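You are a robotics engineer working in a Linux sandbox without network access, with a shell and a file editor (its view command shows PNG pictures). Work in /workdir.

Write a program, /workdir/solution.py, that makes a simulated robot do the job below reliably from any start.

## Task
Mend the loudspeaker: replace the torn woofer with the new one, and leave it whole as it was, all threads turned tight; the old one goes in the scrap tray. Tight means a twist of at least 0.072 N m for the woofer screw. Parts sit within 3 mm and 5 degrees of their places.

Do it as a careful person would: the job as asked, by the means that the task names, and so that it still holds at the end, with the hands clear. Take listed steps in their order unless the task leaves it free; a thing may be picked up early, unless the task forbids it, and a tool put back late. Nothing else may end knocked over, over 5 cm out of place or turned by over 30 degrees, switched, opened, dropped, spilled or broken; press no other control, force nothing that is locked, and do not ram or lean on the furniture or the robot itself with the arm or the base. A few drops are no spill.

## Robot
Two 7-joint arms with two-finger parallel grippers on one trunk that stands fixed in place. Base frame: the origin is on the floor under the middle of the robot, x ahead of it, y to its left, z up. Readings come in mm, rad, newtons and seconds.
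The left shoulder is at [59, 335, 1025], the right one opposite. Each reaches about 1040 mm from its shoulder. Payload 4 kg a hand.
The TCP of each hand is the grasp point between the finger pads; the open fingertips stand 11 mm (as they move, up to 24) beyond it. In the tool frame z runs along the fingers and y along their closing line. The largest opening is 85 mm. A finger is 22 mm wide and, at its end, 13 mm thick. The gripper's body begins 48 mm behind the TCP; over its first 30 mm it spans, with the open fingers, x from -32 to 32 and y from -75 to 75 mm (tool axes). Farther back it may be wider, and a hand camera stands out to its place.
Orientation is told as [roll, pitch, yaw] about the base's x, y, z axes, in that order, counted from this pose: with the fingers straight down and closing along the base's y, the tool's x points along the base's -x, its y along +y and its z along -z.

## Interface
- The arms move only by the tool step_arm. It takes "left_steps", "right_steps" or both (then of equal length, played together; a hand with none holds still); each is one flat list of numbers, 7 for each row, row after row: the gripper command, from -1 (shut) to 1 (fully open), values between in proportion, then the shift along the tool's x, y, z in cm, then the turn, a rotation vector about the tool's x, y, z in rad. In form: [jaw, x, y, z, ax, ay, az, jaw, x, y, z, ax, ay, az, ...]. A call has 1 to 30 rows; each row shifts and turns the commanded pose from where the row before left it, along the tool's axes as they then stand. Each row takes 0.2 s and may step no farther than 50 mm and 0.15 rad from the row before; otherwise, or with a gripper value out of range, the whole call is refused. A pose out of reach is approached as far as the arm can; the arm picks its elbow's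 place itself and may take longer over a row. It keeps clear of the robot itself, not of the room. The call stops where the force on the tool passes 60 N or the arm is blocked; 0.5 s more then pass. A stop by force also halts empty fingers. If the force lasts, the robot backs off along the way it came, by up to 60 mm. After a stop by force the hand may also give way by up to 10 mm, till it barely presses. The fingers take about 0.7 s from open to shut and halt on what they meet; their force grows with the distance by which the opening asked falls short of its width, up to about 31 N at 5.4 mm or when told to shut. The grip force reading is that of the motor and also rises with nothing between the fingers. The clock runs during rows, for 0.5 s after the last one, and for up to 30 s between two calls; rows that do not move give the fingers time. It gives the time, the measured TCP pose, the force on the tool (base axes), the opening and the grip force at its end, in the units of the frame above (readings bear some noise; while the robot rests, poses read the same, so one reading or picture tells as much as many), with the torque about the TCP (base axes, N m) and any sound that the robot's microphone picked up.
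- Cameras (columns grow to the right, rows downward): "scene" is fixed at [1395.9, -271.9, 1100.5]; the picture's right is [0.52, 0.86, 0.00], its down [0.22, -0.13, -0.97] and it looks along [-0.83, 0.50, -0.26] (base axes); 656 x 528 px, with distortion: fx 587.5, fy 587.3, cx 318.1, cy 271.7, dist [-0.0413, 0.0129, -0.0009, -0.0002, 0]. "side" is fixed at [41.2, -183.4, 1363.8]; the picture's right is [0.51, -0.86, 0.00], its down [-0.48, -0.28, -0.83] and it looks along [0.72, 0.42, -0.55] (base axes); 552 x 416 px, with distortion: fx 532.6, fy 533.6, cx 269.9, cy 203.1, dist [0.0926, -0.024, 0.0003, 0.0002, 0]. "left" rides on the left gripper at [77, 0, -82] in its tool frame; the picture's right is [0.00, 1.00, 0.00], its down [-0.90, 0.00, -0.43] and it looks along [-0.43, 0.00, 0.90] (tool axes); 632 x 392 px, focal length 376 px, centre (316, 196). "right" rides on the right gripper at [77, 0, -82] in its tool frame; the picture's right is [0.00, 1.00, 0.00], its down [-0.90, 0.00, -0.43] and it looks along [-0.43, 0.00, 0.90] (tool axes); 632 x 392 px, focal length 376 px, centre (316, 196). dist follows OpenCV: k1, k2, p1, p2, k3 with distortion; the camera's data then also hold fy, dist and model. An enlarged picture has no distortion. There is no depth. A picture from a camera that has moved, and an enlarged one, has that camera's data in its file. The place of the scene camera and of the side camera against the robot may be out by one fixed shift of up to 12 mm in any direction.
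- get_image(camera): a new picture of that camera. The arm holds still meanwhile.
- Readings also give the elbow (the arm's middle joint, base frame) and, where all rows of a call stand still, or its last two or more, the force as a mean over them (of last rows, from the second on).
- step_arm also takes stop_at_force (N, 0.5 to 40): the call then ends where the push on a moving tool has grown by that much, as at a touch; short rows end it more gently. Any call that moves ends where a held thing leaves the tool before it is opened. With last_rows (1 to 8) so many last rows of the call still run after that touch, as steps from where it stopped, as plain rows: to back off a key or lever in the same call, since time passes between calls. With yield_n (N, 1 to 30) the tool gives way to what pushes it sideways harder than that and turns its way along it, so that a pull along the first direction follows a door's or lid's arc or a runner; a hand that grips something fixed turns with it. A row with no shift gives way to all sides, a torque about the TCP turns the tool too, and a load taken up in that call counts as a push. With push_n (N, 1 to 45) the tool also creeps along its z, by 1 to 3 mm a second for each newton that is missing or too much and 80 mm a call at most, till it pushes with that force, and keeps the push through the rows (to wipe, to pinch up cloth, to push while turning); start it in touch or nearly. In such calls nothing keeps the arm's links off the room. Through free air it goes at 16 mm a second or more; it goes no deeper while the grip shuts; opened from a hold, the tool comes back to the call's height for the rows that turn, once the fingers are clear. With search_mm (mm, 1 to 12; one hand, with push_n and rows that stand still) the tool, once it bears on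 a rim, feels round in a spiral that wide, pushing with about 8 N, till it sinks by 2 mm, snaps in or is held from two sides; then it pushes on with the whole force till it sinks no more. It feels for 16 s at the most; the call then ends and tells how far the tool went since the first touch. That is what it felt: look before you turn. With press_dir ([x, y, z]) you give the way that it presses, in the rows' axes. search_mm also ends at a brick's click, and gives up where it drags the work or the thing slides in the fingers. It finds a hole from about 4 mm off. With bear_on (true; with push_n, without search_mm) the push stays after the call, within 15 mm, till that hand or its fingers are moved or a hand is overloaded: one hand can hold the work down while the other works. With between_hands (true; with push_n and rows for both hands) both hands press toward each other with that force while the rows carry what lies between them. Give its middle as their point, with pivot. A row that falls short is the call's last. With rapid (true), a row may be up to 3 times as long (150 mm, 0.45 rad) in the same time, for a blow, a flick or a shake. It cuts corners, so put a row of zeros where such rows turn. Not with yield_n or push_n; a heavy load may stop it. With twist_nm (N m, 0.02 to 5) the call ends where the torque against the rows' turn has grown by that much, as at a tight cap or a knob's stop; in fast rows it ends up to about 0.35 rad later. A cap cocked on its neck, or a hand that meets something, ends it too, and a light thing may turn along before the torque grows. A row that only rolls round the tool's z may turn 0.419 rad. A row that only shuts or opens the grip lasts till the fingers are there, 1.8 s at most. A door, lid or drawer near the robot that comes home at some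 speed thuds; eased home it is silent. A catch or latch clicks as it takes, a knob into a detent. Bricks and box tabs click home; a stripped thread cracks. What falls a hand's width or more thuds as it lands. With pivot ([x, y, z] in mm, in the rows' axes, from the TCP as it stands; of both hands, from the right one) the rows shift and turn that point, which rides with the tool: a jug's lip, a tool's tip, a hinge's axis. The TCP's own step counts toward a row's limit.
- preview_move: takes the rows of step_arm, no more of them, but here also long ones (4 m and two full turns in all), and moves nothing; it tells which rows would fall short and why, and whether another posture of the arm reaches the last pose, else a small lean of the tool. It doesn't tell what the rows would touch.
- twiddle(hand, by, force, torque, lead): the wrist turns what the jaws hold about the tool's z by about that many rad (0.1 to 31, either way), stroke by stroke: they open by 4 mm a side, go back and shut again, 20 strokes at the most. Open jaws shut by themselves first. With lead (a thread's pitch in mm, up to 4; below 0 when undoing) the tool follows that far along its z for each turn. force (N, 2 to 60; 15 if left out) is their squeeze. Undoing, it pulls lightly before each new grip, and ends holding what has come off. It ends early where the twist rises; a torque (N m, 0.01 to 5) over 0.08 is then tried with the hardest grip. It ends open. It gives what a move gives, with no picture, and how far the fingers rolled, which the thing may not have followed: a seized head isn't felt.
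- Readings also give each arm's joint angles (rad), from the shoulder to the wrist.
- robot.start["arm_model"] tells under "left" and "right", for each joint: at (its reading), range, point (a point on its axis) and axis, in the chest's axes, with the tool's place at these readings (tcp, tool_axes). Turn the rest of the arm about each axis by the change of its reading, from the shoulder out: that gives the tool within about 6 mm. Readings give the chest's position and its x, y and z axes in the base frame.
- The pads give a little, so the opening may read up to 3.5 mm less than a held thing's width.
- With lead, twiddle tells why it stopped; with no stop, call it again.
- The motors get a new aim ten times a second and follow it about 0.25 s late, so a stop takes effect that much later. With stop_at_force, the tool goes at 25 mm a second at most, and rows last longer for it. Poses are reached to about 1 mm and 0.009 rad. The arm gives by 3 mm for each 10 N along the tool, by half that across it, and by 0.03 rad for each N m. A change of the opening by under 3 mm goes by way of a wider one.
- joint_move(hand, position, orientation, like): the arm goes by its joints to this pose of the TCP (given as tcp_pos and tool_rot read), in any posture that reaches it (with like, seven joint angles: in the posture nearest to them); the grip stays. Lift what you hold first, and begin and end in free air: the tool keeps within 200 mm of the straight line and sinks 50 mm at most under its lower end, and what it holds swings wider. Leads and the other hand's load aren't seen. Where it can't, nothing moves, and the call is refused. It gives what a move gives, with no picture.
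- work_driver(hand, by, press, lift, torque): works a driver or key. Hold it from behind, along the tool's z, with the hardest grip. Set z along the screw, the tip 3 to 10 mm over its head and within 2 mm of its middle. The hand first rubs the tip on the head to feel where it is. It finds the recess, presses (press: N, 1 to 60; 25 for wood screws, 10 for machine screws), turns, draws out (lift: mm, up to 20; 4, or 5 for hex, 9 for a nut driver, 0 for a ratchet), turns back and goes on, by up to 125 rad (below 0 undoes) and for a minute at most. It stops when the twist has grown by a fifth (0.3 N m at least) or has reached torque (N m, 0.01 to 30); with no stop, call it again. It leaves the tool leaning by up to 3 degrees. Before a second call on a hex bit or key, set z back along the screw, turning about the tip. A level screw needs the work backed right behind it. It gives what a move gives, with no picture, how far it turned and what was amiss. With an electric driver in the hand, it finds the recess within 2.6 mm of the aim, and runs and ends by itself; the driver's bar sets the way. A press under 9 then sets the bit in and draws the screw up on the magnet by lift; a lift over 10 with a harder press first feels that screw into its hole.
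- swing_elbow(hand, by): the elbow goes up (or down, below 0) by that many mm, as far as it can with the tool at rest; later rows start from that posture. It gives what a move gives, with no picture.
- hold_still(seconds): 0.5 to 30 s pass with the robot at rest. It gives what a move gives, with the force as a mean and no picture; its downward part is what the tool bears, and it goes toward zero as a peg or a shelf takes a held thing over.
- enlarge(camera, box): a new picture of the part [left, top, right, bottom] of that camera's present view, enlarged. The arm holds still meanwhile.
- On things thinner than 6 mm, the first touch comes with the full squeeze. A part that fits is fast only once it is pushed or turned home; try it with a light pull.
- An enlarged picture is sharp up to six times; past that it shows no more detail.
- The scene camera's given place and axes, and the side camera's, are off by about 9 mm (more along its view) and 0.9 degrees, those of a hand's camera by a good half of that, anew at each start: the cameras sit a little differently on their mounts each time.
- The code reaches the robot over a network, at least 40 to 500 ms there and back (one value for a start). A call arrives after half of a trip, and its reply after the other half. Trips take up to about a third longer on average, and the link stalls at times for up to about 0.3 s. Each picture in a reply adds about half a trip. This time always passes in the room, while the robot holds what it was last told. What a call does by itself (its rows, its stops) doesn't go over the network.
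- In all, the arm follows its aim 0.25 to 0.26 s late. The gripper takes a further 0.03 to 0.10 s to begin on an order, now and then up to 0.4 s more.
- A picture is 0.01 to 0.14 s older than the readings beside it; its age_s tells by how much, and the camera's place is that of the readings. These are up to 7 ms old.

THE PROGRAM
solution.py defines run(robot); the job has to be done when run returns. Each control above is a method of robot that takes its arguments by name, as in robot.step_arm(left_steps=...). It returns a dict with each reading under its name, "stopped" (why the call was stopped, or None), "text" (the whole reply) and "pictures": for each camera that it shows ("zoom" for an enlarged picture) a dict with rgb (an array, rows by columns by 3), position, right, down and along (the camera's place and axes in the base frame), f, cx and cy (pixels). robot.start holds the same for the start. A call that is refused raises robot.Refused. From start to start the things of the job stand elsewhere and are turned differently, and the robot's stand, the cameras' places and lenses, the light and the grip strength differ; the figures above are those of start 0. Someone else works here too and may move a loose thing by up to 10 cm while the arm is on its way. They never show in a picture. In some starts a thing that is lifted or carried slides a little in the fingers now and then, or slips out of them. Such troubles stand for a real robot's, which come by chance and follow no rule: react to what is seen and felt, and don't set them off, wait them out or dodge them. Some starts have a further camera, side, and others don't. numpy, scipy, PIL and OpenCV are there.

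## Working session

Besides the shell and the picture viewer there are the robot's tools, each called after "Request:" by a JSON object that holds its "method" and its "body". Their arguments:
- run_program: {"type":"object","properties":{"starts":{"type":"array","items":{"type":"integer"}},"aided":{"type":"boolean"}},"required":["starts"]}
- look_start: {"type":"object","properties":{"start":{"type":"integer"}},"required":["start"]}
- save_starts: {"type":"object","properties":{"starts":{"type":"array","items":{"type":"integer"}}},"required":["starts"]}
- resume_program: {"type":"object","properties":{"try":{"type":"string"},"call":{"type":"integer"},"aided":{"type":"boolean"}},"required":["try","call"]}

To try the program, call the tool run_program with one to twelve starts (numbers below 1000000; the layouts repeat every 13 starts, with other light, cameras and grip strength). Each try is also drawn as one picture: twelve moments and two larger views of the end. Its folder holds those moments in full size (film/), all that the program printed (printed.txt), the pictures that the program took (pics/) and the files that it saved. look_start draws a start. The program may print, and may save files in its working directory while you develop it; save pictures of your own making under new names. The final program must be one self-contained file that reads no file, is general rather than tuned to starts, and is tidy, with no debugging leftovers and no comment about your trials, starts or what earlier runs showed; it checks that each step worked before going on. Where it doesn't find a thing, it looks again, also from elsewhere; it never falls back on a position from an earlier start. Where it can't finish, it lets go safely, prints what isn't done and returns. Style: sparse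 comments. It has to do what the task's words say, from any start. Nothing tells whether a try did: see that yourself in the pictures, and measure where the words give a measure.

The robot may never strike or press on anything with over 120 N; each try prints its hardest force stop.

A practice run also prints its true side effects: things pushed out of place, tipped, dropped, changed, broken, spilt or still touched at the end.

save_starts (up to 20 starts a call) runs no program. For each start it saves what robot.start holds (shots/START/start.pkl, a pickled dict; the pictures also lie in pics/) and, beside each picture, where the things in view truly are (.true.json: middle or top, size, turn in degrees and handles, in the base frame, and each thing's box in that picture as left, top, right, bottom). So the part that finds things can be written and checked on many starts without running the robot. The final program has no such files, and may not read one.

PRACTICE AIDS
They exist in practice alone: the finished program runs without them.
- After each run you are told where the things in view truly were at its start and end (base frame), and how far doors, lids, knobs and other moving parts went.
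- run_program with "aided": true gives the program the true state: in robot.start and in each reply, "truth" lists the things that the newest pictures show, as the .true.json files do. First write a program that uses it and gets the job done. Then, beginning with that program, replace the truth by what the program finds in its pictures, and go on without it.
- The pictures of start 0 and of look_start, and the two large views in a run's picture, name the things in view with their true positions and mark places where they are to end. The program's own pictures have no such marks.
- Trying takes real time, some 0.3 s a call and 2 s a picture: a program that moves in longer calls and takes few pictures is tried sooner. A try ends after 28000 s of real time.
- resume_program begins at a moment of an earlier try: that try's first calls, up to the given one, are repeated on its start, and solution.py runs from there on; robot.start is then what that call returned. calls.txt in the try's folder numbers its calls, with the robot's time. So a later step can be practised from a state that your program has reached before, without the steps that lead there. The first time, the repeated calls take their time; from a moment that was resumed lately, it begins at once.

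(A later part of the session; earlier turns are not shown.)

```bash
cd /workdir && cat src/a_geo.py src/b_vis.py
```

```text
"""Replace the loudspeaker's torn woofer, using the left hand and its camera; the right hand flips the driver's bar."""
import cv2
import numpy as np
from scipy.optimize import least_squares
from scipy.spatial.transform import Rotation

X, Y, UP = np.eye(3)
FLIP = np.diag([-1.0, 1.0, -1.0])
SHOULDER = np.array([60.0, 335.0, 1025.0])
DEG = np.pi / 180
CAMERA_AT = np.array([76.9, 0.0, -81.6])
CAMERA_AXES = np.array([[0, 1, 0], [-0.90259, 0, -0.43051], [-0.43051, 0, 0.90259]]).T
FINGERTIPS = np.array([0.0, 0.0, 22.0])
UPRIGHT_REACH, HAND_LENGTH = 704, 330

# Sizes of the parts in mm. The cabinet's own frame lies on its upper face, in the middle of the woofer.
CABINET_HEIGHT, WOOFER_HEIGHT, DRIVER_HEIGHT, TRAY_HEIGHT, TRAY_FLOOR = 130, 51, 226.25, 30, 4
SCREW_LENGTH, PITCH, FLANGE, TIGHT_HEAD, LOOSE_HEAD = 16, 1.0, 1, 5, 10
PROOF_TWIST, STROKE = 0.11, 4.75
CORNERS = [(-39, 39), (39, -39), (39, 39), (-39, -39)]
PARKING = {(-39, 39): (-55, 136), (39, 39): (55, 136), (39, -39): (55, 86), (-39, -39): (-55, 86)}


class Trouble(Exception):
    pass


class Slipped(Trouble):
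    pass


def rot(vector):
    return Rotation.from_rotvec(vector).as_matrix()


def rotvec(R):
    return Rotation.from_matrix(R).as_rotvec()


def heading(angle):
    return np.array([np.cos(angle), np.sin(angle), 0.0])


def level(point, z):
    return np.array([point[0], point[1], z], float)


def apart(a, b):
    return np.hypot(a[0] - b[0], a[1] - b[1])


def wrap(angle, period=2 * np.pi):
    return (angle + period / 2) % period - period / 2


def radial(point, shoulder=SHOULDER):
    return np.arctan2(point[1] - shoulder[1], point[0] - shoulder[0])


def attitude(yaw, lean=0.0, toward=None):
    """Fingers down and turned by yaw, then swung by lean toward a heading (the yaw itself if none)."""
    swing = np.cross(heading(yaw if toward is None else toward), UP)
    return rot(lean * swing) @ rot(yaw * UP) @ FLIP


def yaw_and_swing(R, lowest):
    axis = np.cross(-UP, R[:, 2])
    size = np.linalg.norm(axis)
    swing = axis / max(size, 1e-9) * np.arctan2(size, -R[2, 2])
    Q = rot(-swing) @ R @ FLIP
    return (np.arctan2(Q[1, 0], Q[0, 0]) - lowest) % (2 * np.pi) + lowest, swing


def around(step, count):
    """No offset first, then rings of offsets."""
    rings = [step * ring * heading(k * np.pi / (2 * ring) + k % 2 * np.pi * (ring == 2))
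             for ring in (1, 2) for k in range(4 * ring)]
    return ([np.zeros(3)] + rings)[:count]


class Place:
    """Where a level thing stands: a point of it and its turn about the vertical."""

    def __init__(self, origin, yaw, support=0.0):
        self.origin, self.yaw, self.support = np.array(origin, float), yaw, support
        self.R = rot(yaw * UP)

    def at(self, x=0.0, y=0.0, z=0.0):
        return self.origin + self.R @ [x, y, z]

    def local(self, point):
        return self.R.T @ (point - self.origin)


# An outline has one row for each edge point: its place, the direction across the edge, the direction
# along it, and the mix of red, green and blue that rises across it.
LIGHT = np.array([1.0, 1.0, 1.0]) / 3
WARM = np.array([1.0, 0.0, -1.0])
RED = np.array([1.0, -1.0, 0.0])


def polygon(corners, rise, step, inset=0.0, normal=UP):
    """Sides of a polygon that runs anticlockwise about normal; rise grows outward."""
    rows = []
    corners = np.array(corners, float)
    for a, b in zip(corners, np.roll(corners, -1, 0)):
        length = np.linalg.norm(b - a)
        along = (b - a) / length
        count = max(2, round((length - 2 * inset) / step))
        for s in inset + (np.arange(count) + 0.5) / count * (length - 2 * inset):
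            rows.append([*(a + s * along), *np.cross(along, normal), *along, *rise])
    return np.array(rows)


def rectangle(width, depth, rise, step, inset=0.0, middle=(0, 0, 0)):
    corners = np.array([[1, 1, 0], [-1, 1, 0], [-1, -1, 0], [1, -1, 0]]) * [width / 2, depth / 2, 0]
    return polygon(corners + middle, rise, step, inset)


def circle(radius, rise, count, middle=(0, 0, 0)):
    turns = np.arange(count) * 2 * np.pi / count
    return np.array([[*(middle + radius * heading(a)), *heading(a), *heading(a + np.pi / 2), *rise] for a in turns])


def plus(reach, half, rise, z=0.0):
    arm = np.array([[reach, -half, z], [reach, half, z], [half, half, z]])
    return polygon(np.vstack([arm @ rot(k * np.pi / 2 * UP).T for k in range(4)]), rise, 0.7, 0.6)


CROSS = plus(5, 1.12, -Y)
SCREW_HEAD = circle(2.85, LIGHT, 32)
CONE = circle(34.15, WARM, 72)
WOOFER = np.vstack([CONE, rectangle(97.8, 97.8, X + WARM / 2, 3, 9)])
BOX = np.vstack([circle(33.3, LIGHT, 60, (0, 102, 1.5)), rectangle(150, 230, WARM, 6, 3, (0, 40, 0))])
CABINET = np.vstack([BOX, rectangle(100, 100, LIGHT, 5, 8, (0, 0, 0.5))])
OPEN_CABINET = np.vstack([BOX] + [circle(4, -WARM, 16, (x, y, -3)) for x, y in CORNERS])
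TRAY = rectangle(170, 170, -RED, 6, 15)


class View:
    """A picture of the left hand's camera. mount: its shift and turn in its own axes, and a fixed shift."""

    def __init__(self, picture, mount):
        self.picture = picture
        axes = Rotation.from_matrix(np.array([picture[k] for k in ('right', 'down', 'along')]).T).as_matrix()
        told = picture['position'] + mount[6:]
        self.eye, self.axes = told + axes @ mount[:3], axes @ rot(mount[3:6])
        self.tool_axes = axes @ CAMERA_AXES.T
        self.tcp = told - self.tool_axes @ CAMERA_AT
        self.f = picture['f']
        self.centre = np.array([picture['cx'], picture['cy']]) - 0.5
        self.rgb = cv2.GaussianBlur(np.float32(picture['rgb']), (0, 0), 0.8)

    def pixel(self, points):
        v = (points - self.eye) @ self.axes
        return self.centre + self.f * v[..., :2] / np.maximum(v[..., 2:], 1.0)

    def in_hand(self, origin, R):
        return self.tool_axes.T @ (origin - self.tcp), self.tool_axes.T @ R

    def in_room(self, origin, R):
        return self.tcp + self.tool_axes @ origin, self.tool_axes @ R

    def onto(self, pixel, z):
        ray = self.axes @ [*((pixel - self.centre) / self.f), 1.0]
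        return self.eye + ray * (z - self.eye[2]) / ray[2]

    def sample(self, pixels):
        pixels = np.float32(np.clip(pixels, -9, 9999))
        return cv2.remap(self.rgb, pixels[..., 0], pixels[..., 1], cv2.INTER_LINEAR, borderValue=(np.nan,) * 3)

    def from_above(self, middle, reach, grain):
        """The level plane through middle as a map: rows run along y, columns along x."""
        steps = np.arange(-round(reach / grain), round(reach / grain) + 1) * grain
        points = middle + steps[None, :, None] * X + steps[:, None, None] * Y
        return self.sample(self.pixel(points)), points

    def edges(self, points, along, across, rise, reach):
        """For each point, the strongest edge within reach (mm): its pixel, its normal and its contrast."""
        at = self.pixel(points)
        tangent = self.pixel(points + 0.1 * along) - at
        normal = tangent[:, ::-1] * [1, -1] / np.linalg.norm(tangent, axis=1, keepdims=True)
        scale = np.sum((self.pixel(points + 0.1 * across) - at) * normal, 1) * 10
        normal *= np.sign(scale)[:, None]
        half = int(np.clip(2 * reach * np.median(abs(scale)), 4, 120)) + 3
        steps = np.arange(-half, half + 1) / 2
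        rgb = self.sample(at[:, None] + steps[None, :, None] * normal[:, None])
        seen = ~np.isnan(rgb).any((1, 2))
        rgb = np.nan_to_num(rgb)
        profile = np.einsum('nmc,nc->nm', rgb, rise)
        slope = profile[:, 4:] - profile[:, :-4]
        rows, best = np.arange(len(at)), slope[:, 1:-1].argmax(1) + 1
        a, b, c = (slope[rows, best + k] for k in (-1, 0, 1))
        offset = steps[best + 2] + np.clip((a - c) / np.minimum(a - 2 * b + c, -1e-6), -1, 1) / 4
        contrast = b / (rgb[rows, best + 2].mean(1) + 15) * (seen & (b >= a) & (b >= c))
        return at + offset[:, None] * normal, normal, contrast, abs(scale)

    def fit(self, outline, pose, guess, reaches, stiffness=0.0):
        """Adjust the numbers that pose() takes till the outline lies on edges; also gives the share that does."""
        guess = np.array(guess, float)
        numbers = guess
        for reach in reaches:
            origin, R = pose(numbers)
            found, normal, contrast, scale = self.edges(
                origin + outline[:, :3] @ R.T, outline[:, 6:9] @ R.T, outline[:, 3:6] @ R.T, outline[:, 9:], reach)
            weight = np.clip(contrast / 0.08 - 0.5, 0, 1)
            slack = max(0.4, reach * np.median(scale) / 4)

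            def misses(numbers):
                origin, R = pose(numbers)
                return np.sum((self.pixel(origin + outline[:, :3] @ R.T) - found) * normal, 1)

            numbers = least_squares(lambda n: np.append(weight * misses(n), (stiffness + 1e-3) * (n - guess)),
                                    numbers, loss='cauchy', f_scale=slack, x_scale='jac', max_nfev=15).x
        return numbers, np.mean((weight > 0.5) * (abs(misses(numbers)) < np.maximum(0.8, 0.4 * scale)))

    def settle(self, outline, place, reaches=(3, 1.5, 1)):
        """Shift a level outline onto the edges, and turn it too unless it is round."""
        turns = float(np.ptp(np.linalg.norm(outline[:, :2], axis=1)) > 0.1)

        def pose(n):
            return place.origin + level(n, 0), rot((place.yaw + turns * n[2]) * UP)

        numbers, support = self.fit(outline, pose, np.zeros(3), reaches)
        return Place(pose(numbers)[0], place.yaw + turns * numbers[2], support)

    def settle_free(self, outline, origin, R, reaches, stiffness):
        """As settle, for a thing that may also be tilted, higher or lower."""
        middle = outline[:, :3].mean(0)

        def pose(n):
            turned = R @ rot(n[3:] / 100)
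            return origin + R @ (middle + n[:3]) - turned @ middle, turned

        numbers, support = self.fit(outline, pose, np.zeros(6), reaches, stiffness)
        return *pose(numbers), support

    def search(self, outline, middle, reach, yaws, grain):
        """The place within reach of middle, at its height, where the outline fits best."""
        size = int(np.abs(outline[:, :3]).max() * 1.5 / grain) + 2
        rgb, points = self.from_above(middle, reach + size * grain, grain)
        rgb = cv2.GaussianBlur(rgb, (0, 0), 1.0)
        rises, kind = np.unique(outline[:, 9:], axis=0, return_inverse=True)
        fields = []
        for rise in rises:
            slope = np.dstack(np.gradient(rgb @ rise)[::-1])
            slope /= np.linalg.norm(slope, axis=2, keepdims=True) + 0.04 * (rgb.mean(2, keepdims=True) + 15)
            fields.append(np.float32(np.nan_to_num(slope)))
        best = []
        for yaw in yaws:
            R = rot(yaw * UP)
            cells = np.int32(np.round((outline[:, :3] @ R.T)[:, :2] / grain)) + size
            score = 0
            for k, field in enumerate(fields):
                stencil, mine = np.zeros((2 * size + 1, 2 * size + 1, 2), np.float32), kind.ravel() == k
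                np.add.at(stencil, (cells[mine, 1], cells[mine, 0]), (outline[mine, 3:6] @ R.T)[:, :2])
                score = score + cv2.matchTemplate(field, stencil, cv2.TM_CCORR)
            _, top, _, (column, row) = cv2.minMaxLoc(score)
            best.append((top, yaw, points[row + size, column + size]))
        _, yaw, origin = max(best, key=lambda b: b[0])
        return self.settle(outline, Place(origin, yaw), (2 * grain, grain, min(grain, 1.0)))
```

```bash
cd /workdir && ls runs | tail -8 && cat dev/x1.py && cat dev/shim.py && cat dev/build.sh dev/lg.sh
```

```text
026_start55
026_start56
026_start58
027_start1
028_start68
028_start71
028_start75
028_start76

def mend(s):
    s.get_ready(); s.calibrate(); s.find_cabinet(); hand = s.hand
    def scr(head):
        s.picture(); t = min(_S, key=lambda t: np.linalg.norm(t['centre'] - head)); say('# screw', t['centre'], t['yaw'], t['tilt'])
    def torque(arm):
        arm.play(rest=4); say('# TORQUE', arm.read('torque'), arm.read('gripper_force'))
    for corner in ((39, -39),):
        arm, low, high = s.straddle(corner, TIGHT_HEAD)
        p, R = low
        arm.regrip(low)
        for k in range(1, 5):
            arm.play([(p, R @ rot(-0.1 * k * UP))], turn=0.03); torque(arm)
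        s.withdraw(arm)
        s.undo(corner, 8)
        say('# loose', s.screw_stands(corner, LOOSE_HEAD))
        s.tighten(corner)
        arm, low, high = s.straddle(corner, TIGHT_HEAD)
        p, R = low
        arm.regrip((p, R @ rot(-0.5 * UP)))
        for k in range(1, 5):
            arm.play([(p, R @ rot((0.2 * k - 0.5) * UP))], turn=0.03); torque(arm)
        s.withdraw(arm)
        s.screw_stands(corner, TIGHT_HEAD)
Job.mend = mend


# ---------------------------------------------------------------- debug shim
import sys, pickle, time, traceback
np.set_printoptions(suppress=True, precision=2, linewidth=220)
_T = {}; _S = []; _N = [0, 0.0]; _JOB = []
def say(*a):
    with open('log.txt', 'a') as f: f.write(' '.join(str(v) for v in a) + '\n')
def _stack():
    f = sys._getframe(1); names = []
    while f:
        n = f.f_code.co_name
        if hasattr(Job, n) and not n.startswith('_') and n not in ('mend', 'picture', 'enlarged', 'travel'): names.append(n)
        f = f.f_back
    return '/'.join(names[::-1])
def _learn(rep):
    sc = [t for t in rep.get('truth') or [] if t['name'] == 'woofer screw']
    if 'truth' in rep: _S[:] = sc
    for t in rep.get('truth') or []:
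        o = _T.get(t['name']); j = _JOB[0] if _JOB else None
        if o and 'centre' in t and t['name'] in ('spare loudspeaker', 'tool block', 'scrap tray', 'cross screwdriver', 'leaflet', 'screw stand', 'new woofer', 'torn woofer', 'electric cross screwdriver') and 'centre' in o:
            d = np.array(t['centre']) - o['centre']; held = j and j.holding and j.holding in t['name'] and t['name'] != 'cross screwdriver'
            if (np.linalg.norm(d) > 1.5 or abs(t['tilt'] - o['tilt']) > 2) and not held and 'woofer' + 'x' not in t['name']: say('#MOVED', t['name'], t['centre'], d, t['yaw'], 'tilt', t['tilt'], 'since', o['n'])
        _T[t['name']] = dict(t, n=_N[0])
class Spy:
    def __init__(s, robot): s.r = robot; s.start = robot.start; s.Refused = robot.Refused; s.last = robot.start; _learn(robot.start)
    def __getattr__(s, name):
        def call(**kw):
            rep = getattr(s.r, name)(**kw); _N[0] += 1; _learn(rep); tag = _stack()
            if 'left_tcp_pos' in rep:
                s.last = rep; _N[1] = rep['clock']; side = 'right' if 'right_steps' in kw else kw.get('hand', 'left')
                m = [l[:150] for l in rep['text'].split('\n') if l and not l.startswith(('left_', 'right_', 'chest', 'clock', 'truth')) and 'allow a turn' not in l]
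                m = ['TOUCH' if 'changed by as much' in l else 'TWIST ' + l[:18] if 'torque grew' in l else l for l in m]
                o = {k: v for k, v in kw.items() if not k.endswith('_steps') and k != 'press_dir'}
                say(' ', _N[0], '%.0f' % rep['clock'], tag, side[0], len(kw.get(side + '_steps', [])) // 7, o or '', np.array(rep[side + '_tcp_pos']), 'F', np.array(rep[side + '_force']), 'Tz', rep[side + '_torque'][2], 'w', rep[side + '_width'], 'j %.2f %.2f' % tuple(rep[side + '_joint angles'][3::3]), '!! ' + str(m) if m else '')
            else:
                j = _JOB[0]; pic = list(rep['pictures'].values())[0]; pic = dict(pic, rgb=cv2.imencode('.png', pic['rgb'])[1])
                with open('data.pkl', 'ab') as f:
                    pickle.dump(dict(n=_N[0], tag=tag, kind=name, pic=pic, truth=rep.get('truth'), mount=j.mount, table=j.table, cabinet=j.cabinet and (j.cabinet.origin, j.cabinet.yaw), read={k: v for k, v in s.last.items() if k.startswith(('left_', 'right_'))}), f)
                say(' ', _N[0], name, tag)
            return rep
        return call
def _wrap(cls, name, after):
    inner = getattr(cls, name)
    def outer(s, *a, **k):
        r = inner(s, *a, **k)
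        try: after(s, r, *a, **k)
        except Exception as e: say('shim', name, repr(e))
        return r
    setattr(cls, name, outer)
def _name(o): return next((k for k, v in globals().items() if v is o), '?')
def _cab(j, r, *a, **k):
    t = _T['spare loudspeaker']; c = Place(level(t['centre'], 870), t['yaw'] * DEG).at(0, -40)
    say('# cabinet', j.cabinet.origin, '%.2f' % (j.cabinet.yaw / DEG), 'sup %.2f' % j.cabinet.support, 'err', j.cabinet.origin - c, t['yaw'], 'screws', [((j.cabinet.R.T @ (s['centre'] - j.cabinet.origin)).round(1).tolist(), s['tilt']) for s in _S])
def _drv(j, r, view):
    t = _T.get('electric cross screwdriver shaft'); tip = view.in_room(j.tip, j.driver_axes)[0]
    say('# driver', j.tip, j.driver_axes[:, 2], 'err', tip - t['pivot'] if t and t['n'] == _N[0] else None)
def _wfr(j, r, view, held):
    o, R = view.in_room(*r)
    t = min((_T[n] for n in ('new woofer', 'torn woofer') if n in _T), key=lambda t: np.linalg.norm(t['centre'] - o))
    say('# woofer', r[0], 'moved', r[0] - held[0], 'tilt', R[:2, 2] / DEG, 'err', o - t['centre'] - 18 * UP, t['tilt'], 'yaw %.1f' % (np.arctan2(R[1, 0], R[0, 0]) / DEG), t['yaw'])
def _press(a, r, *x, **k):
    j = _JOB[0]; tip = a.at(j.tip); c = j.cabinet; q = c.R.T @ (tip - c.origin); q[:2] -= 39 * np.sign(q[:2]); say('#    tip', q)
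def _put(a, r, point, target, *x, **k): say('#    put miss', a.at(point) - target)
_wrap(Job, 'find_cabinet', _cab); _wrap(Job, 'measure_woofer', _wfr); _wrap(Arm, 'put', _put)
_wrap(Job, 'calibrate', lambda j, r: say('# mount', j.mount * [1, 1, 1, 1e3, 1e3, 1e3, 1, 1, 1], 'table %.2f' % j.table))
_wrap(Job, 'feed', lambda j, r, point, goal, *a: say('# feed', r, j.hand.at(point) - goal))
_wrap(View, 'search', lambda v, r, o, *a: say('# search', _name(o), r.origin, '%.1f' % (r.yaw / DEG), 'sup %.2f' % r.support))
_wrap(View, 'settle', lambda v, r, o, *a: say('#    settle', _name(o), r.origin, '%.1f' % (r.yaw / DEG), 'sup %.2f' % r.support) if sys._getframe(2).f_code.co_name != 'search' else None)
_wrap(View, 'settle_free', lambda v, r, o, *a: say('#    free', _name(o), r[0], 'sup %.2f' % r[2]))
def _head(j, r, head, *a):
    t = min(_S, key=lambda t: np.linalg.norm(t['centre'] - head)) if _S else None
    say('# head', None if r is None else (r - head)[:2], 'true', t and (t['centre'] - head + 8 * UP, t['tilt'], t['yaw']))
_wrap(Job, 'see_head', _head)
_wrap(Job, '__init__', lambda j, r, *a: _JOB.insert(0, j))
_run = run
_print = print
def print(*a): say('PRINT', *a); _print(*a)
def run(robot):
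    try: _run(Spy(robot))
    except Exception: say(traceback.format_exc()); raise
#!/bin/bash
cd /workdir
cat src/[a-z]_*.py > solution.py
[ "$1" = debug ] && cat dev/shim.py >> solution.py
[ -n "$2" ] && cat "$2" >> solution.py
python -c "import runpy; runpy.run_path('solution.py')" && wc -l solution.py
#!/bin/bash
# lg.sh run from to : compact log between call numbers
awk -v a=$2 -v b=$3 '/^  [0-9]+ /{n=$1} n>=a && n<=b' /workdir/runs/$1/log.txt | sed -E 's/  +/ /g; s/\[ /[/g; s/ \]/]/g; s/stop_at_force/saf/; s/\x27//g; s/ screws \[\(/ S (/' | cut -c1-${4:-190}
```

```bash
cd /workdir && cat src_driver/d_job.py | sed -n 130,330p; sed -n 1,20p src_driver/a_geo.py
```

```text
                view = self.enlarged(cross, 35)
                offsets.append(self.hand.pose()[0] - view.tcp)
                place = view.search(CROSS, cross, 25, np.arange(0, 90, 15) * DEG, 0.5)
                if place.support > 0.7:
                    sights.append((view, (view.pixel(place.origin) - view.centre) / view.f))

            def misses(n):
                seen = [((n[6:] - v.eye) @ v.axes - n[:3]) @ rot(n[3:6]) for v, _ in sights]
                errors = [p[:2] - slope * p[2] for p, (_, slope) in zip(seen, sights)]
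                return np.concatenate(errors + [n[:3] / 40, n[3:6] / 0.08])

            result = least_squares(misses, [0, 0, 0, 0, 0, 0, *cross], x_scale='jac')
            if len(sights) >= 8 and abs(result.fun[:-6]).max() < 0.7:
                self.mount = np.append(result.x[:6], np.median(offsets, 0))
                cross = result.x[6:] + self.mount[6:]
                self.table = cross[2] - DRIVER_LENGTH + HOLE_DEPTH - BLOCK_HEIGHT
                self.dock = Place(level(cross, self.table + BLOCK_HEIGHT), self.dock.yaw)
                return
        raise Trouble("the hand's camera could not be calibrated")

    # Moving

    def get_ready(self):
        self.helper.go((self.helper.aim[0] + [0, -30, 30], None), (np.array([300, -430, 1150]), attitude(-0.6)))
        self.hand.go(self.hand.above(np.zeros(3), 1130))
        self.hand.reading = self.robot.joint_move(hand='left', position=[430.0, 130.0, 1150.0],
                                                  orientation=[0.0, 0.0, 0.3], like=[0.5, 0.3, 0, 1.3, 0, 1.5, 2.3])
        self.hand.aim = self.hand.pose()

    def feed(self, point, goal, R, start, slack, offsets, force, within):
        """Lower a held thing's point to goal, trying a little aside wherever it stops short."""
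        hand, height = self.hand, start
        for offset in offsets:
            hand.put(point, goal + offset + height * UP, R, within)
            hand.feel(-(height + 1) * UP, force, 1.2)
            short = hand.at(point)[2] - goal[2]
            if short < slack:
                return True
            height = short + 2
            hand.rise(2.5)
        return False

    # The driver

    def upright(self, yaw):
        """The hand's attitude at that yaw that holds the driver straight up."""
        return rot((yaw + np.pi) * UP) @ self.driver_axes.T

    def measure_driver(self, view):
        tip, R = view.in_room(self.tip, self.driver_axes)
        grip = tip + DRIVER_GRIP * R[:, 2]
        for slide, tilt in sorted(((s, t) for s in (0, -8, 8, -16, 16) for t in (0, -7, 7, -14, 14, -22, 22)),
                                  key=lambda guess: np.hypot(*guess)):
            Q = R @ rot(tilt * DEG * Y)
            origin, Q, support = view.settle_free(DRIVER, grip + (slide - DRIVER_GRIP) * Q[:, 2], Q, (4, 1.5, 0.7), 0.02)
            if support > 0.7:
                self.tip, self.driver_axes = view.in_hand(origin, Q)
                return
        raise Slipped('the driver is not in the hand as it should be')

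    def station(self, yaw):
        """A free place in front of the robot where both hands can meet."""
        R = self.upright(yaw)
        return np.array([340, 0, self.table + 140]) - R @ self.tip, R

    def take_driver(self):
        hand = self.hand
        for attempt in range(4):
            if attempt > 1:
                self.find_driver()
            R = attitude(self.dock.yaw + np.pi, 24 * DEG)
            tip = self.dock.at(z=-HOLE_DEPTH)
            hand.set_jaw(70)
            self.travel((tip + (DRIVER_GRIP + 40) * UP, R))
            view = self.picture()
            tip, axes, support = view.settle_free(DRIVER, tip, self.dock.R, (6, 2, 0.7), 0.02)
            if support < 0.7:
                continue
            grip, yaw = tip + DRIVER_GRIP * axes[:, 2], np.arctan2(axes[1, 0], axes[0, 0])
            self.dock = Place(level(tip + HOLE_DEPTH * axes[:, 2], self.dock.origin[2]), yaw)
            R = attitude(yaw + np.pi, 24 * DEG)
            hand.go((grip + 36 * UP, R))
            if hand.feel(-34 * UP, 5, 5):
                continue
            hand.put(np.zeros(3), grip, R, 0.7, 3)
            if not 38 < hand.grip(0, 5) < 47:
                hand.grip(70)
                continue
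            self.holding = 'driver'
            position, R = hand.pose()
            self.tip, self.driver_axes = R.T @ (tip - position), R.T @ axes
            hand.rise(HOLE_DEPTH + 30, 12)
            self.measure_driver(self.picture())
            hand.go(self.hand.above(self.tip, self.table + 140), self.station(np.pi / 2))
            return
        raise Trouble('the driver could not be taken')

    def stow_driver(self):
        hand = self.hand
        self.travel(self.station(np.pi / 2), self.tip, 175)
        for attempt in range(3):
            R = self.upright(self.dock.yaw + np.pi)
            position, R = self.viewpoint(self.dock.origin, R, 320 + 30 * attempt, 150, 50)
            position[2] = max(position[2], self.table + 110 - (R @ self.tip)[2])
            hand.go(hand.above(self.tip, self.table + 110), (position, R))
            self.measure_driver(self.picture())
            hole = self.enlarged(self.dock.origin, 40).search(BLOCK_HOLE, self.dock.origin, 10 + 20 * attempt, [0], 0.5)
            if hole.support < 0.6:
                continue
            R = self.upright(self.dock.yaw + np.pi)
            hand.go((hole.at(z=35) - R @ self.tip, R))
            if self.feed(self.tip, hole.at(z=-20), R, 23, 2, around(1.2, 9), 3, 0.6):
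                hand.feel((22 - HOLE_DEPTH + 3) * UP, 4, 4)
                hand.feel(-6 * UP, 3, 1.5)
                hand.grip(68)
                self.holding = None
                self.dock = Place(hole.origin, self.dock.yaw)
                hand.rise(60)
                return
        raise Trouble('the driver could not be put back')

    def green_shows(self):
        view = self.picture()
        self.measure_driver(view)
        tip, R = view.in_room(self.tip, self.driver_axes)
        for side in (1, -1):
            spots = np.array([[[0, side * y, BAR_HEIGHT + z] for y in range(24, 33)] for z in range(-6, 7, 2)])
            red, green, blue = np.nan_to_num(view.sample(view.pixel(tip + spots @ R.T))).transpose(2, 0, 1)
            if np.mean(green > 1.3 * np.maximum(red, blue) + 5) > 0.2:
                self.green_side = side
                return True
        return False

    def set_way(self, inward):
        """The driver turns screws in while the green end of its bar is pushed in."""
        hand, helper, push = self.hand, self.helper, heading(110 * DEG)
        for attempt in range(4):
            if self.green_shows() != inward:
                return
            side = self.green_side * (1 if inward or attempt % 2 else -1)
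            self.travel(self.station((20 if side > 0 else 200) * DEG), self.tip, 140)
            self.measure_driver(self.picture())
            position, R = hand.pose()
            bar = position + R @ (self.tip + (BAR_HEIGHT - 5) * self.driver_axes[:, 2])
            R, rest = attitude(-70 * DEG, 80 * DEG, 110 * DEG), helper.aim
            outside = bar - 130 * push - R @ FINGERTIPS, R
            helper.set_jaw(0)
            helper.go(outside)
            helper.put(FINGERTIPS, bar - 42 * push, R, 1.0, 2)
            helper.feel((17 + attempt) * push, 7, 1.5)
            helper.go(outside, rest)
        raise Trouble("the driver's bar could not be set")

    def seat_bit(self, corner, lowest, highest):
        """Set the bit into the screw whose head stands between those heights."""
        hand = self.hand
        for _ in range(3):
            self.measure_driver(self.find_cabinet())
            if np.linalg.norm(self.tip) > DRIVER_GRIP + 8:
                self.stow_driver()
                self.take_driver()
                self.measure_driver(self.find_cabinet())
            head, yaw = self.cabinet.at(*corner, highest), radial(self.cabinet.at(*corner)) + 0.6
            R = self.upright(yaw)
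            self.travel((head + 12 * UP - R @ self.tip, R), self.tip, CABINET_HEIGHT + 40)
            for offset in around(1.0, 3):
                view = self.picture()
                self.measure_driver(view)
                if not self.cabinet_stayed(view):
                    break
                hand.put(self.tip, head + offset + 4 * UP, self.upright(yaw), 0.8, 3)
                hand.press(3, rest=7)
                if self.bit_sits(corner, lowest, highest):
                    return
                hand.go(hand.above(self.tip, head[2] + 12), step=10)
        raise Trouble('the bit did not go into a screw')

    def bit_sits(self, corner, lowest, highest, within=2.6):
        tip = self.cabinet.local(self.hand.at(self.tip))
        return apart(tip, corner) < within and lowest - 4.8 < tip[2] < highest - 1.2

    def draw_bit(self, unwind=0.0):
        position, R = self.hand.aim
        self.hand.go((position, rot(unwind * UP) @ R), (position, None), (position + 30 * UP, None), step=7.5)

    def undo(self, corner):
        hand = self.hand
        for attempt in range(3):
            self.seat_bit(corner, TIGHT_HEAD, LOOSE_HEAD if attempt else TIGHT_HEAD)
            for rows in (20, 6, 6, 6):
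                before = hand.at(self.tip)[2]
                hand.press(13, rest=rows)
                if hand.at(self.tip)[2] - before < 0.4:
                    break
            undone = self.bit_sits(corner, LOOSE_HEAD, LOOSE_HEAD + 2)
            self.draw_bit()
            if undone:
                return
        raise Trouble('a screw did not come undone')

    def tighten(self, corner):
"""Replace the loudspeaker's torn woofer, using the left hand and its camera; the right hand flips the driver's bar."""
import cv2
import numpy as np
from scipy.optimize import least_squares
from scipy.spatial.transform import Rotation

X, Y, UP = np.eye(3)
FLIP = np.diag([-1.0, 1.0, -1.0])
SHOULDER = np.array([60.0, 335.0, 1025.0])
DEG = np.pi / 180
CAMERA_AT = np.array([76.9, 0.0, -81.6])
CAMERA_AXES = np.array([[0, 1, 0], [-0.90259, 0, -0.43051], [-0.43051, 0, 0.90259]]).T
FINGERTIPS = np.array([0.0, 0.0, 22.0])

# Sizes of the parts in mm. The cabinet's own frame lies on its upper face, in the middle of the woofer.
CABINET_HEIGHT, WOOFER_HEIGHT, BLOCK_HEIGHT, TRAY_HEIGHT, TRAY_FLOOR, HOLE_DEPTH = 130, 51, 70, 30, 4, 64
DRIVER_LENGTH, DRIVER_GRIP, BAR_HEIGHT, SCREW_LENGTH = 220.25, 207, 102, 16
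FLANGE, TIGHT_HEAD, LOOSE_HEAD = 1, 5, 10
PROOF_TWIST = 0.13
CORNERS = [(-39, 39), (39, -39), (39, 39), (-39, -39)]
```

```bash
cd /workdir && dev/lg.sh 028_start71 28 200 200 | head -120
```

```text
 28 45 find_cabinet l 7 [616.3 79. 1028.8] F [-0.1 0.2 0.5] Tz -0.05 w 85.2 j 1.11 2.36 
 29 get_image find_cabinet
# settle CABINET [638.97 39.45 870.27] 0.2 sup 0.78
# cabinet [638.97 39.45 870.27] 0.15 sup 0.78 err [-0.03 -0.55 0.27] 0.0 S ([-39.1, -38.3, -3.3], 0), ([-38.9, 39.7, -3.3], 0), ([38.9, -38.6, -3.3], 0), ([39.1, 39.4, -3.3], 0)]
 30 47 straddle/find_cabinet l 4 [615.5 78.2 1030.1] F [0.3 0.7 0.7] Tz -0.03 w 85.2 j 1.10 2.36 
 31 get_image straddle/find_cabinet
# settle CABINET [638.91 39.73 870.27] 0.2 sup 0.78
# cabinet [638.91 39.73 870.27] 0.20 sup 0.78 err [-0.09 -0.27 0.27] 0.0 S ([-39.0, -38.6, -3.3], 0), ([-38.8, 39.4, -3.3], 0), ([39.0, -38.9, -3.3], 0), ([39.2, 39.1, -3.3], 0)]
 32 50 straddle/screw_stands/look_at_screw l 7 [675.4 0. 908.5] F [-0.5 0.2 0.2] Tz 0.01 w 24.5 j 1.00 2.32 
 33 enlarge straddle/screw_stands/look_at_screw/see_head
# settle SCREW_HEAD [678.38 0.96 875.27] 0.0 sup 1.00
# head [0.33 0.09] true (array([-0.05, 0.13, -0.27]), 0, 0.0)
 34 52 straddle l 5 [678.2 1. 910.4] F [0.4 0. -1.4] Tz -0.02 w 20.3 j 0.30 2.38 
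# put miss [-0.18 0.04 0.13]
 35 53 straddle l 5 {saf: 4} [678.8 -0.1 897.9] F [-0.1 -0.9 -0.1] Tz -0.01 w 20.3 j 0.34 2.37 
 36 54 straddle l 2 [678.6 0.1 896.3] F [0.2 -0.5 0.8] Tz 0.0 w 20.3 j 0.35 2.37 
 37 56 straddle l 2 [679.1 0.6 895.9] F [0.4 -0.7 0.1] Tz -0.03 w 20.3 j 0.31 2.38 
 38 57 straddle l 2 [678.7 0.5 896.9] F [0.1 -0.2 0.] Tz 0.0 w 20.3 j 0.35 2.37 
 39 58 straddle l 2 [677.6 1.6 896.] F [-0.4 1.3 0.3] Tz -0.03 w 20.3 j 0.37 2.37 
# put miss [-0.78 0.64 -0.27]
 40 59 l 1 [677.6 1.5 895.9] F [0.2 -0.2 -0.1] Tz 0.01 w 16.3 j 0.37 2.37 
 41 60 l 2 [678.6 1.2 896.] F [-0.1 -0.2 0.6] Tz 0.01 w 16.3 j 0.34 2.37 
 42 61 l 1 [678.6 1. 896.3] F [0. -0.5 1.2] Tz -0.02 w 8.9 j 0.34 2.37 
 43 63 l 5 [678.7 1.1 896.3] F [0.5 0.3 0.5] Tz 0.02 w 8.9 j 0.33 2.28 
 44 64 l 4 [678.7 1.1 896.3] F [0.4 -0.9 -1.] Tz 0.0 w 8.9 j 0.33 2.28 
# TORQUE [-0.02 0.01 0.] 24.5
 45 66 l 5 [678.7 1.1 896.3] F [-1.1 0. 2.] Tz -0.03 w 8.9 j 0.32 2.18 
 46 68 l 4 [678.7 1.1 896.2] F [0. 0.4 3.2] Tz 0.0 w 8.9 j 0.32 2.18 
# TORQUE [-0.02 0. 0.] 25.1
 47 69 l 5 [678.6 1.1 896.2] F [0.1 -0.6 0.9] Tz -0.01 w 8.9 j 0.33 2.08 
 48 71 l 4 [678.6 1.1 896.2] F [-0.5 0.1 0.2] Tz 0.02 w 8.9 j 0.33 2.08 
# TORQUE [-0.02 -0.05 0.02] 24.9
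 49 72 l 5 [678.6 1.1 896.2] F [0.9 0.5 -0.4] Tz 0.0 w 8.9 j 0.32 1.99 
 50 74 l 4 [678.6 1.1 896.2] F [-0.2 0.7 0.] Tz -0.01 w 8.9 j 0.33 1.99 
# TORQUE [0.05 -0.02 -0.01] 24.3
 51 75 withdraw l 1 [678.6 1.1 896.2] F [1.3 -0.1 0.5] Tz -0.02 w 19.7 j 0.32 1.99 
 52 76 withdraw l 3 [679.1 1.2 920.6] F [0.4 0. 0.2] Tz -0.01 w 19.7 j 0.18 2.01 
 53 77 undo/straddle/find_cabinet l 10 [678.1 1.2 941.4] F [-0.1 0.7 0.3] Tz -0.01 w 19.7 j 0.05 2.04 !! [left hand out of reach, approached as far as the arm can: row 2 (row 2: joint 4 at its end (1 
 54 80 undo/straddle/find_cabinet l 7 [614. 77.8 1032.5] F [0.3 0.1 0.9] Tz 0.0 w 19.7 j 1.10 2.34 
 55 get_image undo/straddle/find_cabinet
# settle CABINET [638.92 39.56 870.27] 0.2 sup 0.78
# cabinet [638.92 39.56 870.27] 0.18 sup 0.78 err [-0.08 -0.44 0.27] 0.0 S ([-39.0, -38.4, -3.3], 0), ([-38.8, 39.6, -3.3], 0), ([39.0, -38.7, -3.3], 0), ([39.2, 39.3, -3.3], 0)]
 56 82 undo/straddle/screw_stands/look_at_screw l 7 [678.2 -2.1 907.] F [1. -0.4 -0.9] Tz 0.0 w 23.6 j 0.98 2.31 
 57 enlarge undo/straddle/screw_stands/look_at_screw/see_head
# settle SCREW_HEAD [678.4 1. 875.27] 0.0 sup 0.97
# head [0.37 0.32] true (array([-0.04, 0.32, -0.27]), 0, 23.0)
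 58 84 undo/straddle l 5 [678.4 2.8 908.6] F [-0.7 0.3 -0.7] Tz -0.03 w 19.6 j 0.30 2.38 
 59 85 undo/straddle l 2 [678.3 2.5 910.7] F [0.8 -0.4 0.] Tz 0.01 w 19.6 j 0.30 2.38 
# put miss [-0.1 1.5 0.43]
 60 87 undo/straddle l 5 {saf: 4} [678.7 2.8 898.1] F [0.7 0. 0.4] Tz -0.01 w 19.6 j 0.35 2.37 
 61 88 undo/straddle l 2 [677.8 2.1 896.] F [-0.1 0.6 0.] Tz 0.01 w 19.6 j 0.36 2.36 
 62 89 undo/straddle l 2 [678.5 1.2 895.9] F [0.9 -0.4 -1.] Tz 0.02 w 19.6 j 0.35 2.37 
# put miss [0.1 0.2 -0.37]
 63 90 undo l 1 [678.5 1.2 896.1] F [0.2 -0.5 -0.9] Tz -0.01 w 15.7 j 0.35 2.37 
 64 91 undo l 2 [678.6 1. 897.] F [0.3 -1.2 -1.1] Tz 0.01 w 15.7 j 0.35 2.37 
 65 92 undo l 1 [678.7 1.8 898.7] F [-0.1 0.2 2.3] Tz 0.03 w 0.0 j 0.34 2.37 
 66 93 undo/withdraw l 1 [677.9 0.9 896.6] F [0.4 0.1 0.1] Tz 0.0 w 20.1 j 0.35 2.37 
 67 94 undo/withdraw l 3 [677.9 1.1 921.] F [-0.1 -0.2 0.2] Tz 0.01 w 20.1 j 0.24 2.39 
 68 97 screw_stands/look_at_screw l 7 [678.3 0.6 913.1] F [-0.5 0.2 0.] Tz -0.01 w 23.8 j 0.98 2.32 
 69 enlarge screw_stands/look_at_screw/see_head
# settle SCREW_HEAD [673.19 1.1 880.27] 0.0 sup 0.91
# head [-4.85 0.42] true (array([-0.04, 0.32, -5.27]), 0, 44.0)
# loose None
 70 99 tighten/straddle/find_cabinet l 8 [615.4 77.8 1029.7] F [0.1 0.1 -0.3] Tz 0.03 w 23.8 j 1.11 2.35 
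 71 get_image tighten/straddle/find_cabinet
# settle CABINET [638.97 39.71 870.27] 0.2 sup 0.77
# cabinet [638.97 39.71 870.27] 0.19 sup 0.77 err [-0.03 -0.29 0.27] 0.0 S ([-39.1, -38.6, -3.3], 0), ([-38.8, 39.4, -3.3], 0), ([38.9, -38.8, -3.3], 0), ([39.2, 39.2, -3.3], 0)]
 72 102 tighten/straddle/screw_stands/look_at_screw l 7 [677.1 1.2 911.7] F [0.3 -0.9 -0.4] Tz 0.02 w 23.8 j 0.99 2.31 
 73 enlarge tighten/straddle/screw_stands/look_at_screw/see_head
# settle SCREW_HEAD [673.06 1.2 880.27] 0.0 sup 0.78
# head [-5.04 0.36] true (array([-0.1 , 0.16, -5.27]), 0, 44.0)
 74 104 tighten/straddle l 5 [677.5 1. 910.3] F [0.4 -0.1 -0.8] Tz 0.02 w 20.1 j 0.31 2.38 
# put miss [-0.6 0.16 0.03]
 75 105 tighten/straddle l 5 {saf: 4} [678.2 0.6 898.5] F [-0.1 -0.8 0.7] Tz 0.01 w 20.1 j 0.35 2.37 
 76 106 tighten/straddle l 2 [677.8 0.7 896.] F [0.5 0.2 -0.3] Tz 0.02 w 20.1 j 0.36 2.37 
# put miss [-0.3 -0.14 -0.27]
 77 108 tighten l 1 [677.9 0.7 896.2] F [0.4 0.9 -0.4] Tz 0.01 w 15.8 j 0.36 2.37 
 78 113 tighten l 13 [677.7 1.3 897.8] F [0. -0.9 -0.5] Tz 0.01 w 15.8 j 0.39 -2.21 
 79 114 tighten l 1 [677.9 1.1 898.7] F [0.9 -0.8 3.] Tz 0.01 w 0.0 j 0.39 -2.21 
 80 115 tighten/withdraw l 1 [677.3 1.8 897.5] F [0.7 -0.6 0.6] Tz 0.01 w 20.1 j 0.38 -2.21 
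 81 117 tighten/withdraw l 3 [677.4 1.4 922.2] F [0.7 -0.9 -0.1] Tz 0.0 w 20.1 j 0.27 -2.23 
 82 118 tighten/straddle/find_cabinet l 30 [676.6 1.6 948.3] F [-0.3 0.4 -0.1] Tz -0.05 w 20.1 j 0.03 -2.29 !! [left hand out of reach, approached as far as the arm can: row 2 (row 2: joint 4 at its e
 83 125 tighten/straddle/find_cabinet l 30 [626.2 64. 1015.1] F [1.2 1. -0.4] Tz 0.0 w 20.1 j 1.01 1.56 
 84 127 tighten/straddle/find_cabinet l 8 [616.2 77.8 1030.9] F [1.3 0.4 -0.1] Tz -0.01 w 20.1 j 1.10 2.39 
 85 get_image tighten/straddle/find_cabinet
# settle CABINET [639.12 39.64 870.27] 0.2 sup 0.77
# cabinet [639.12 39.64 870.27] 0.21 sup 0.77 err [0.12 -0.36 0.27] 0.0 S ([-39.3, -38.5, -3.3], 0), ([-39.0, 39.5, -3.3], 0), ([38.7, -38.8, -3.3], 0), ([39.0, 39.2, -3.3], 0)]
 86 130 tighten/straddle/screw_stands/look_at_screw l 7 [677. 1.4 911.9] F [1.4 -0.3 0.3] Tz -0.04 w 23.8 j 0.99 2.36 
 87 enlarge tighten/straddle/screw_stands/look_at_screw/see_head
# settle SCREW_HEAD [673.04 0.99 880.27] 0.0 sup 0.88
# head [-5.22 0.22] true (array([-0.26, 0.22, -5.27]), 0, 44.0)
 88 132 tighten/straddle l 5 [678. 1.3 910.9] F [-0.3 -0.1 -0.6] Tz -0.01 w 20.0 j 0.30 2.40 
# put miss [-0.26 0.52 0.63]
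 89 133 tighten/straddle l 5 {saf: 4} [678.4 2.2 898.6] F [1.5 -0.1 0.5] Tz -0.02 w 20.0 j 0.35 2.39 
 90 134 tighten/straddle l 2 [678.9 1.1 896.4] F [0.5 1.1 0.1] Tz 0.01 w 20.0 j 0.35 2.39 
 91 135 tighten/straddle l 2 [678.5 1.6 896.6] F [-0.1 0.6 0.3] Tz -0.02 w 20.0 j 0.36 2.38 
 92 136 tighten/straddle l 2 [677.7 0.7 896.5] F [0.2 0. -0.3] Tz 0.01 w 20.0 j 0.36 2.38 
 93 138 tighten/straddle l 2 [677.7 0.8 896.5] F [0.4 0.8 -0.1] Tz -0.01 w 20.0 j 0.36 2.38 
# put miss [-0.56 0.02 0.23]
 94 139 tighten l 1 [677.8 0.7 896.4] F [0.5 0.7 -0.2] Tz 0.02 w 16.1 j 0.32 2.39 
 95 144 tighten l 13 [678.3 1.3 897.8] F [-0.5 -0.4 0.1] Tz -0.03 w 16.1 j 0.36 -2.21 
 96 146 tighten l 1 [678.6 0.6 898.7] F [0.4 -0.1 3.1] Tz 0.0 w 0.0 j 0.36 -2.21 
 97 147 tighten/withdraw l 1 [678.1 1.1 896.9] F [0.3 -0.6 -0.4] Tz -0.02 w 20.0 j 0.36 -2.21 
 98 148 tighten/withdraw l 3 [677.8 0.9 922.5] F [0.2 0.3 -0.4] Tz 0.0 w 20.0 j 0.25 -2.24 
 99 150 tighten/straddle/find_cabinet l 30 [676.5 0.6 943.9] F [-0.2 -0.1 0.] Tz 0.0 w 20.0 j 0.03 -2.30 !! [left hand out of reach, approached as far as the arm can: row 1 (row 1: joint 4 at its end 
 100 157 tighten/straddle/find_cabinet l 30 [629. 65.4 1013.3] F [-0.9 0.2 -0.9] Tz 0.04 w 20.0 j 1.01 1.58 
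 101 159 tighten/straddle/find_cabinet l 8 [617.3 79.6 1029.] F [0.5 0.4 -0.5] Tz 0.06 w 20.0 j 1.11 2.42 
 102 get_image tighten/straddle/find_cabinet
# settle CABINET [638.97 39.71 870.27] 0.2 sup 0.78
# cabinet [638.97 39.71 870.27] 0.18 sup 0.78 err [-0.03 -0.29 0.27] 0.0 S ([-39.1, -38.6, -3.3], 0), ([-38.8, 39.4, -3.3], 0), ([38.9, -38.8, -3.3], 0), ([39.2, 39.2, -3.3], 0)]
 103 162 tighten/straddle/screw_stands/look_at_screw l 7 [679.2 -0.3 911.8] F [0.2 0.9 -0.1] Tz 0.02 w 23.8 j 0.98 2.38 
 104 enlarge tighten/straddle/screw_stands/look_at_screw/see_head
# settle SCREW_HEAD [673.36 1.13 880.27] 0.0 sup 0.81
# head [-4.72 0.3] true (array([-0.09, 0.17, -5.27]), 0, 44.0)
 105 164 tighten/straddle l 5 [678.2 0.6 910.4] F [0.5 0. 0.1] Tz -0.02 w 19.9 j 0.29 2.40 
# put miss [0.11 -0.23 0.13]
 106 165 tighten/straddle l 5 {saf: 4} [678.2 0.7 899.] F [0.2 0.4 0.1] Tz 0.0 w 19.9 j 0.35 2.39 
 107 166 tighten/straddle l 2 [677.6 1.6 896.8] F [-0.5 0.5 0.1] Tz 0.01 w 19.9 j 0.37 2.39 
 108 168 tighten/straddle l 2 [677.4 0.1 896.5] F [0.3 -0.3 -0.1] Tz -0.03 w 19.9 j 0.36 2.39 
 109 169 tighten/straddle l 2 [678.4 1. 896.] F [-0.2 0.6 0.2] Tz 0.0 w 19.9 j 0.36 2.39 
```

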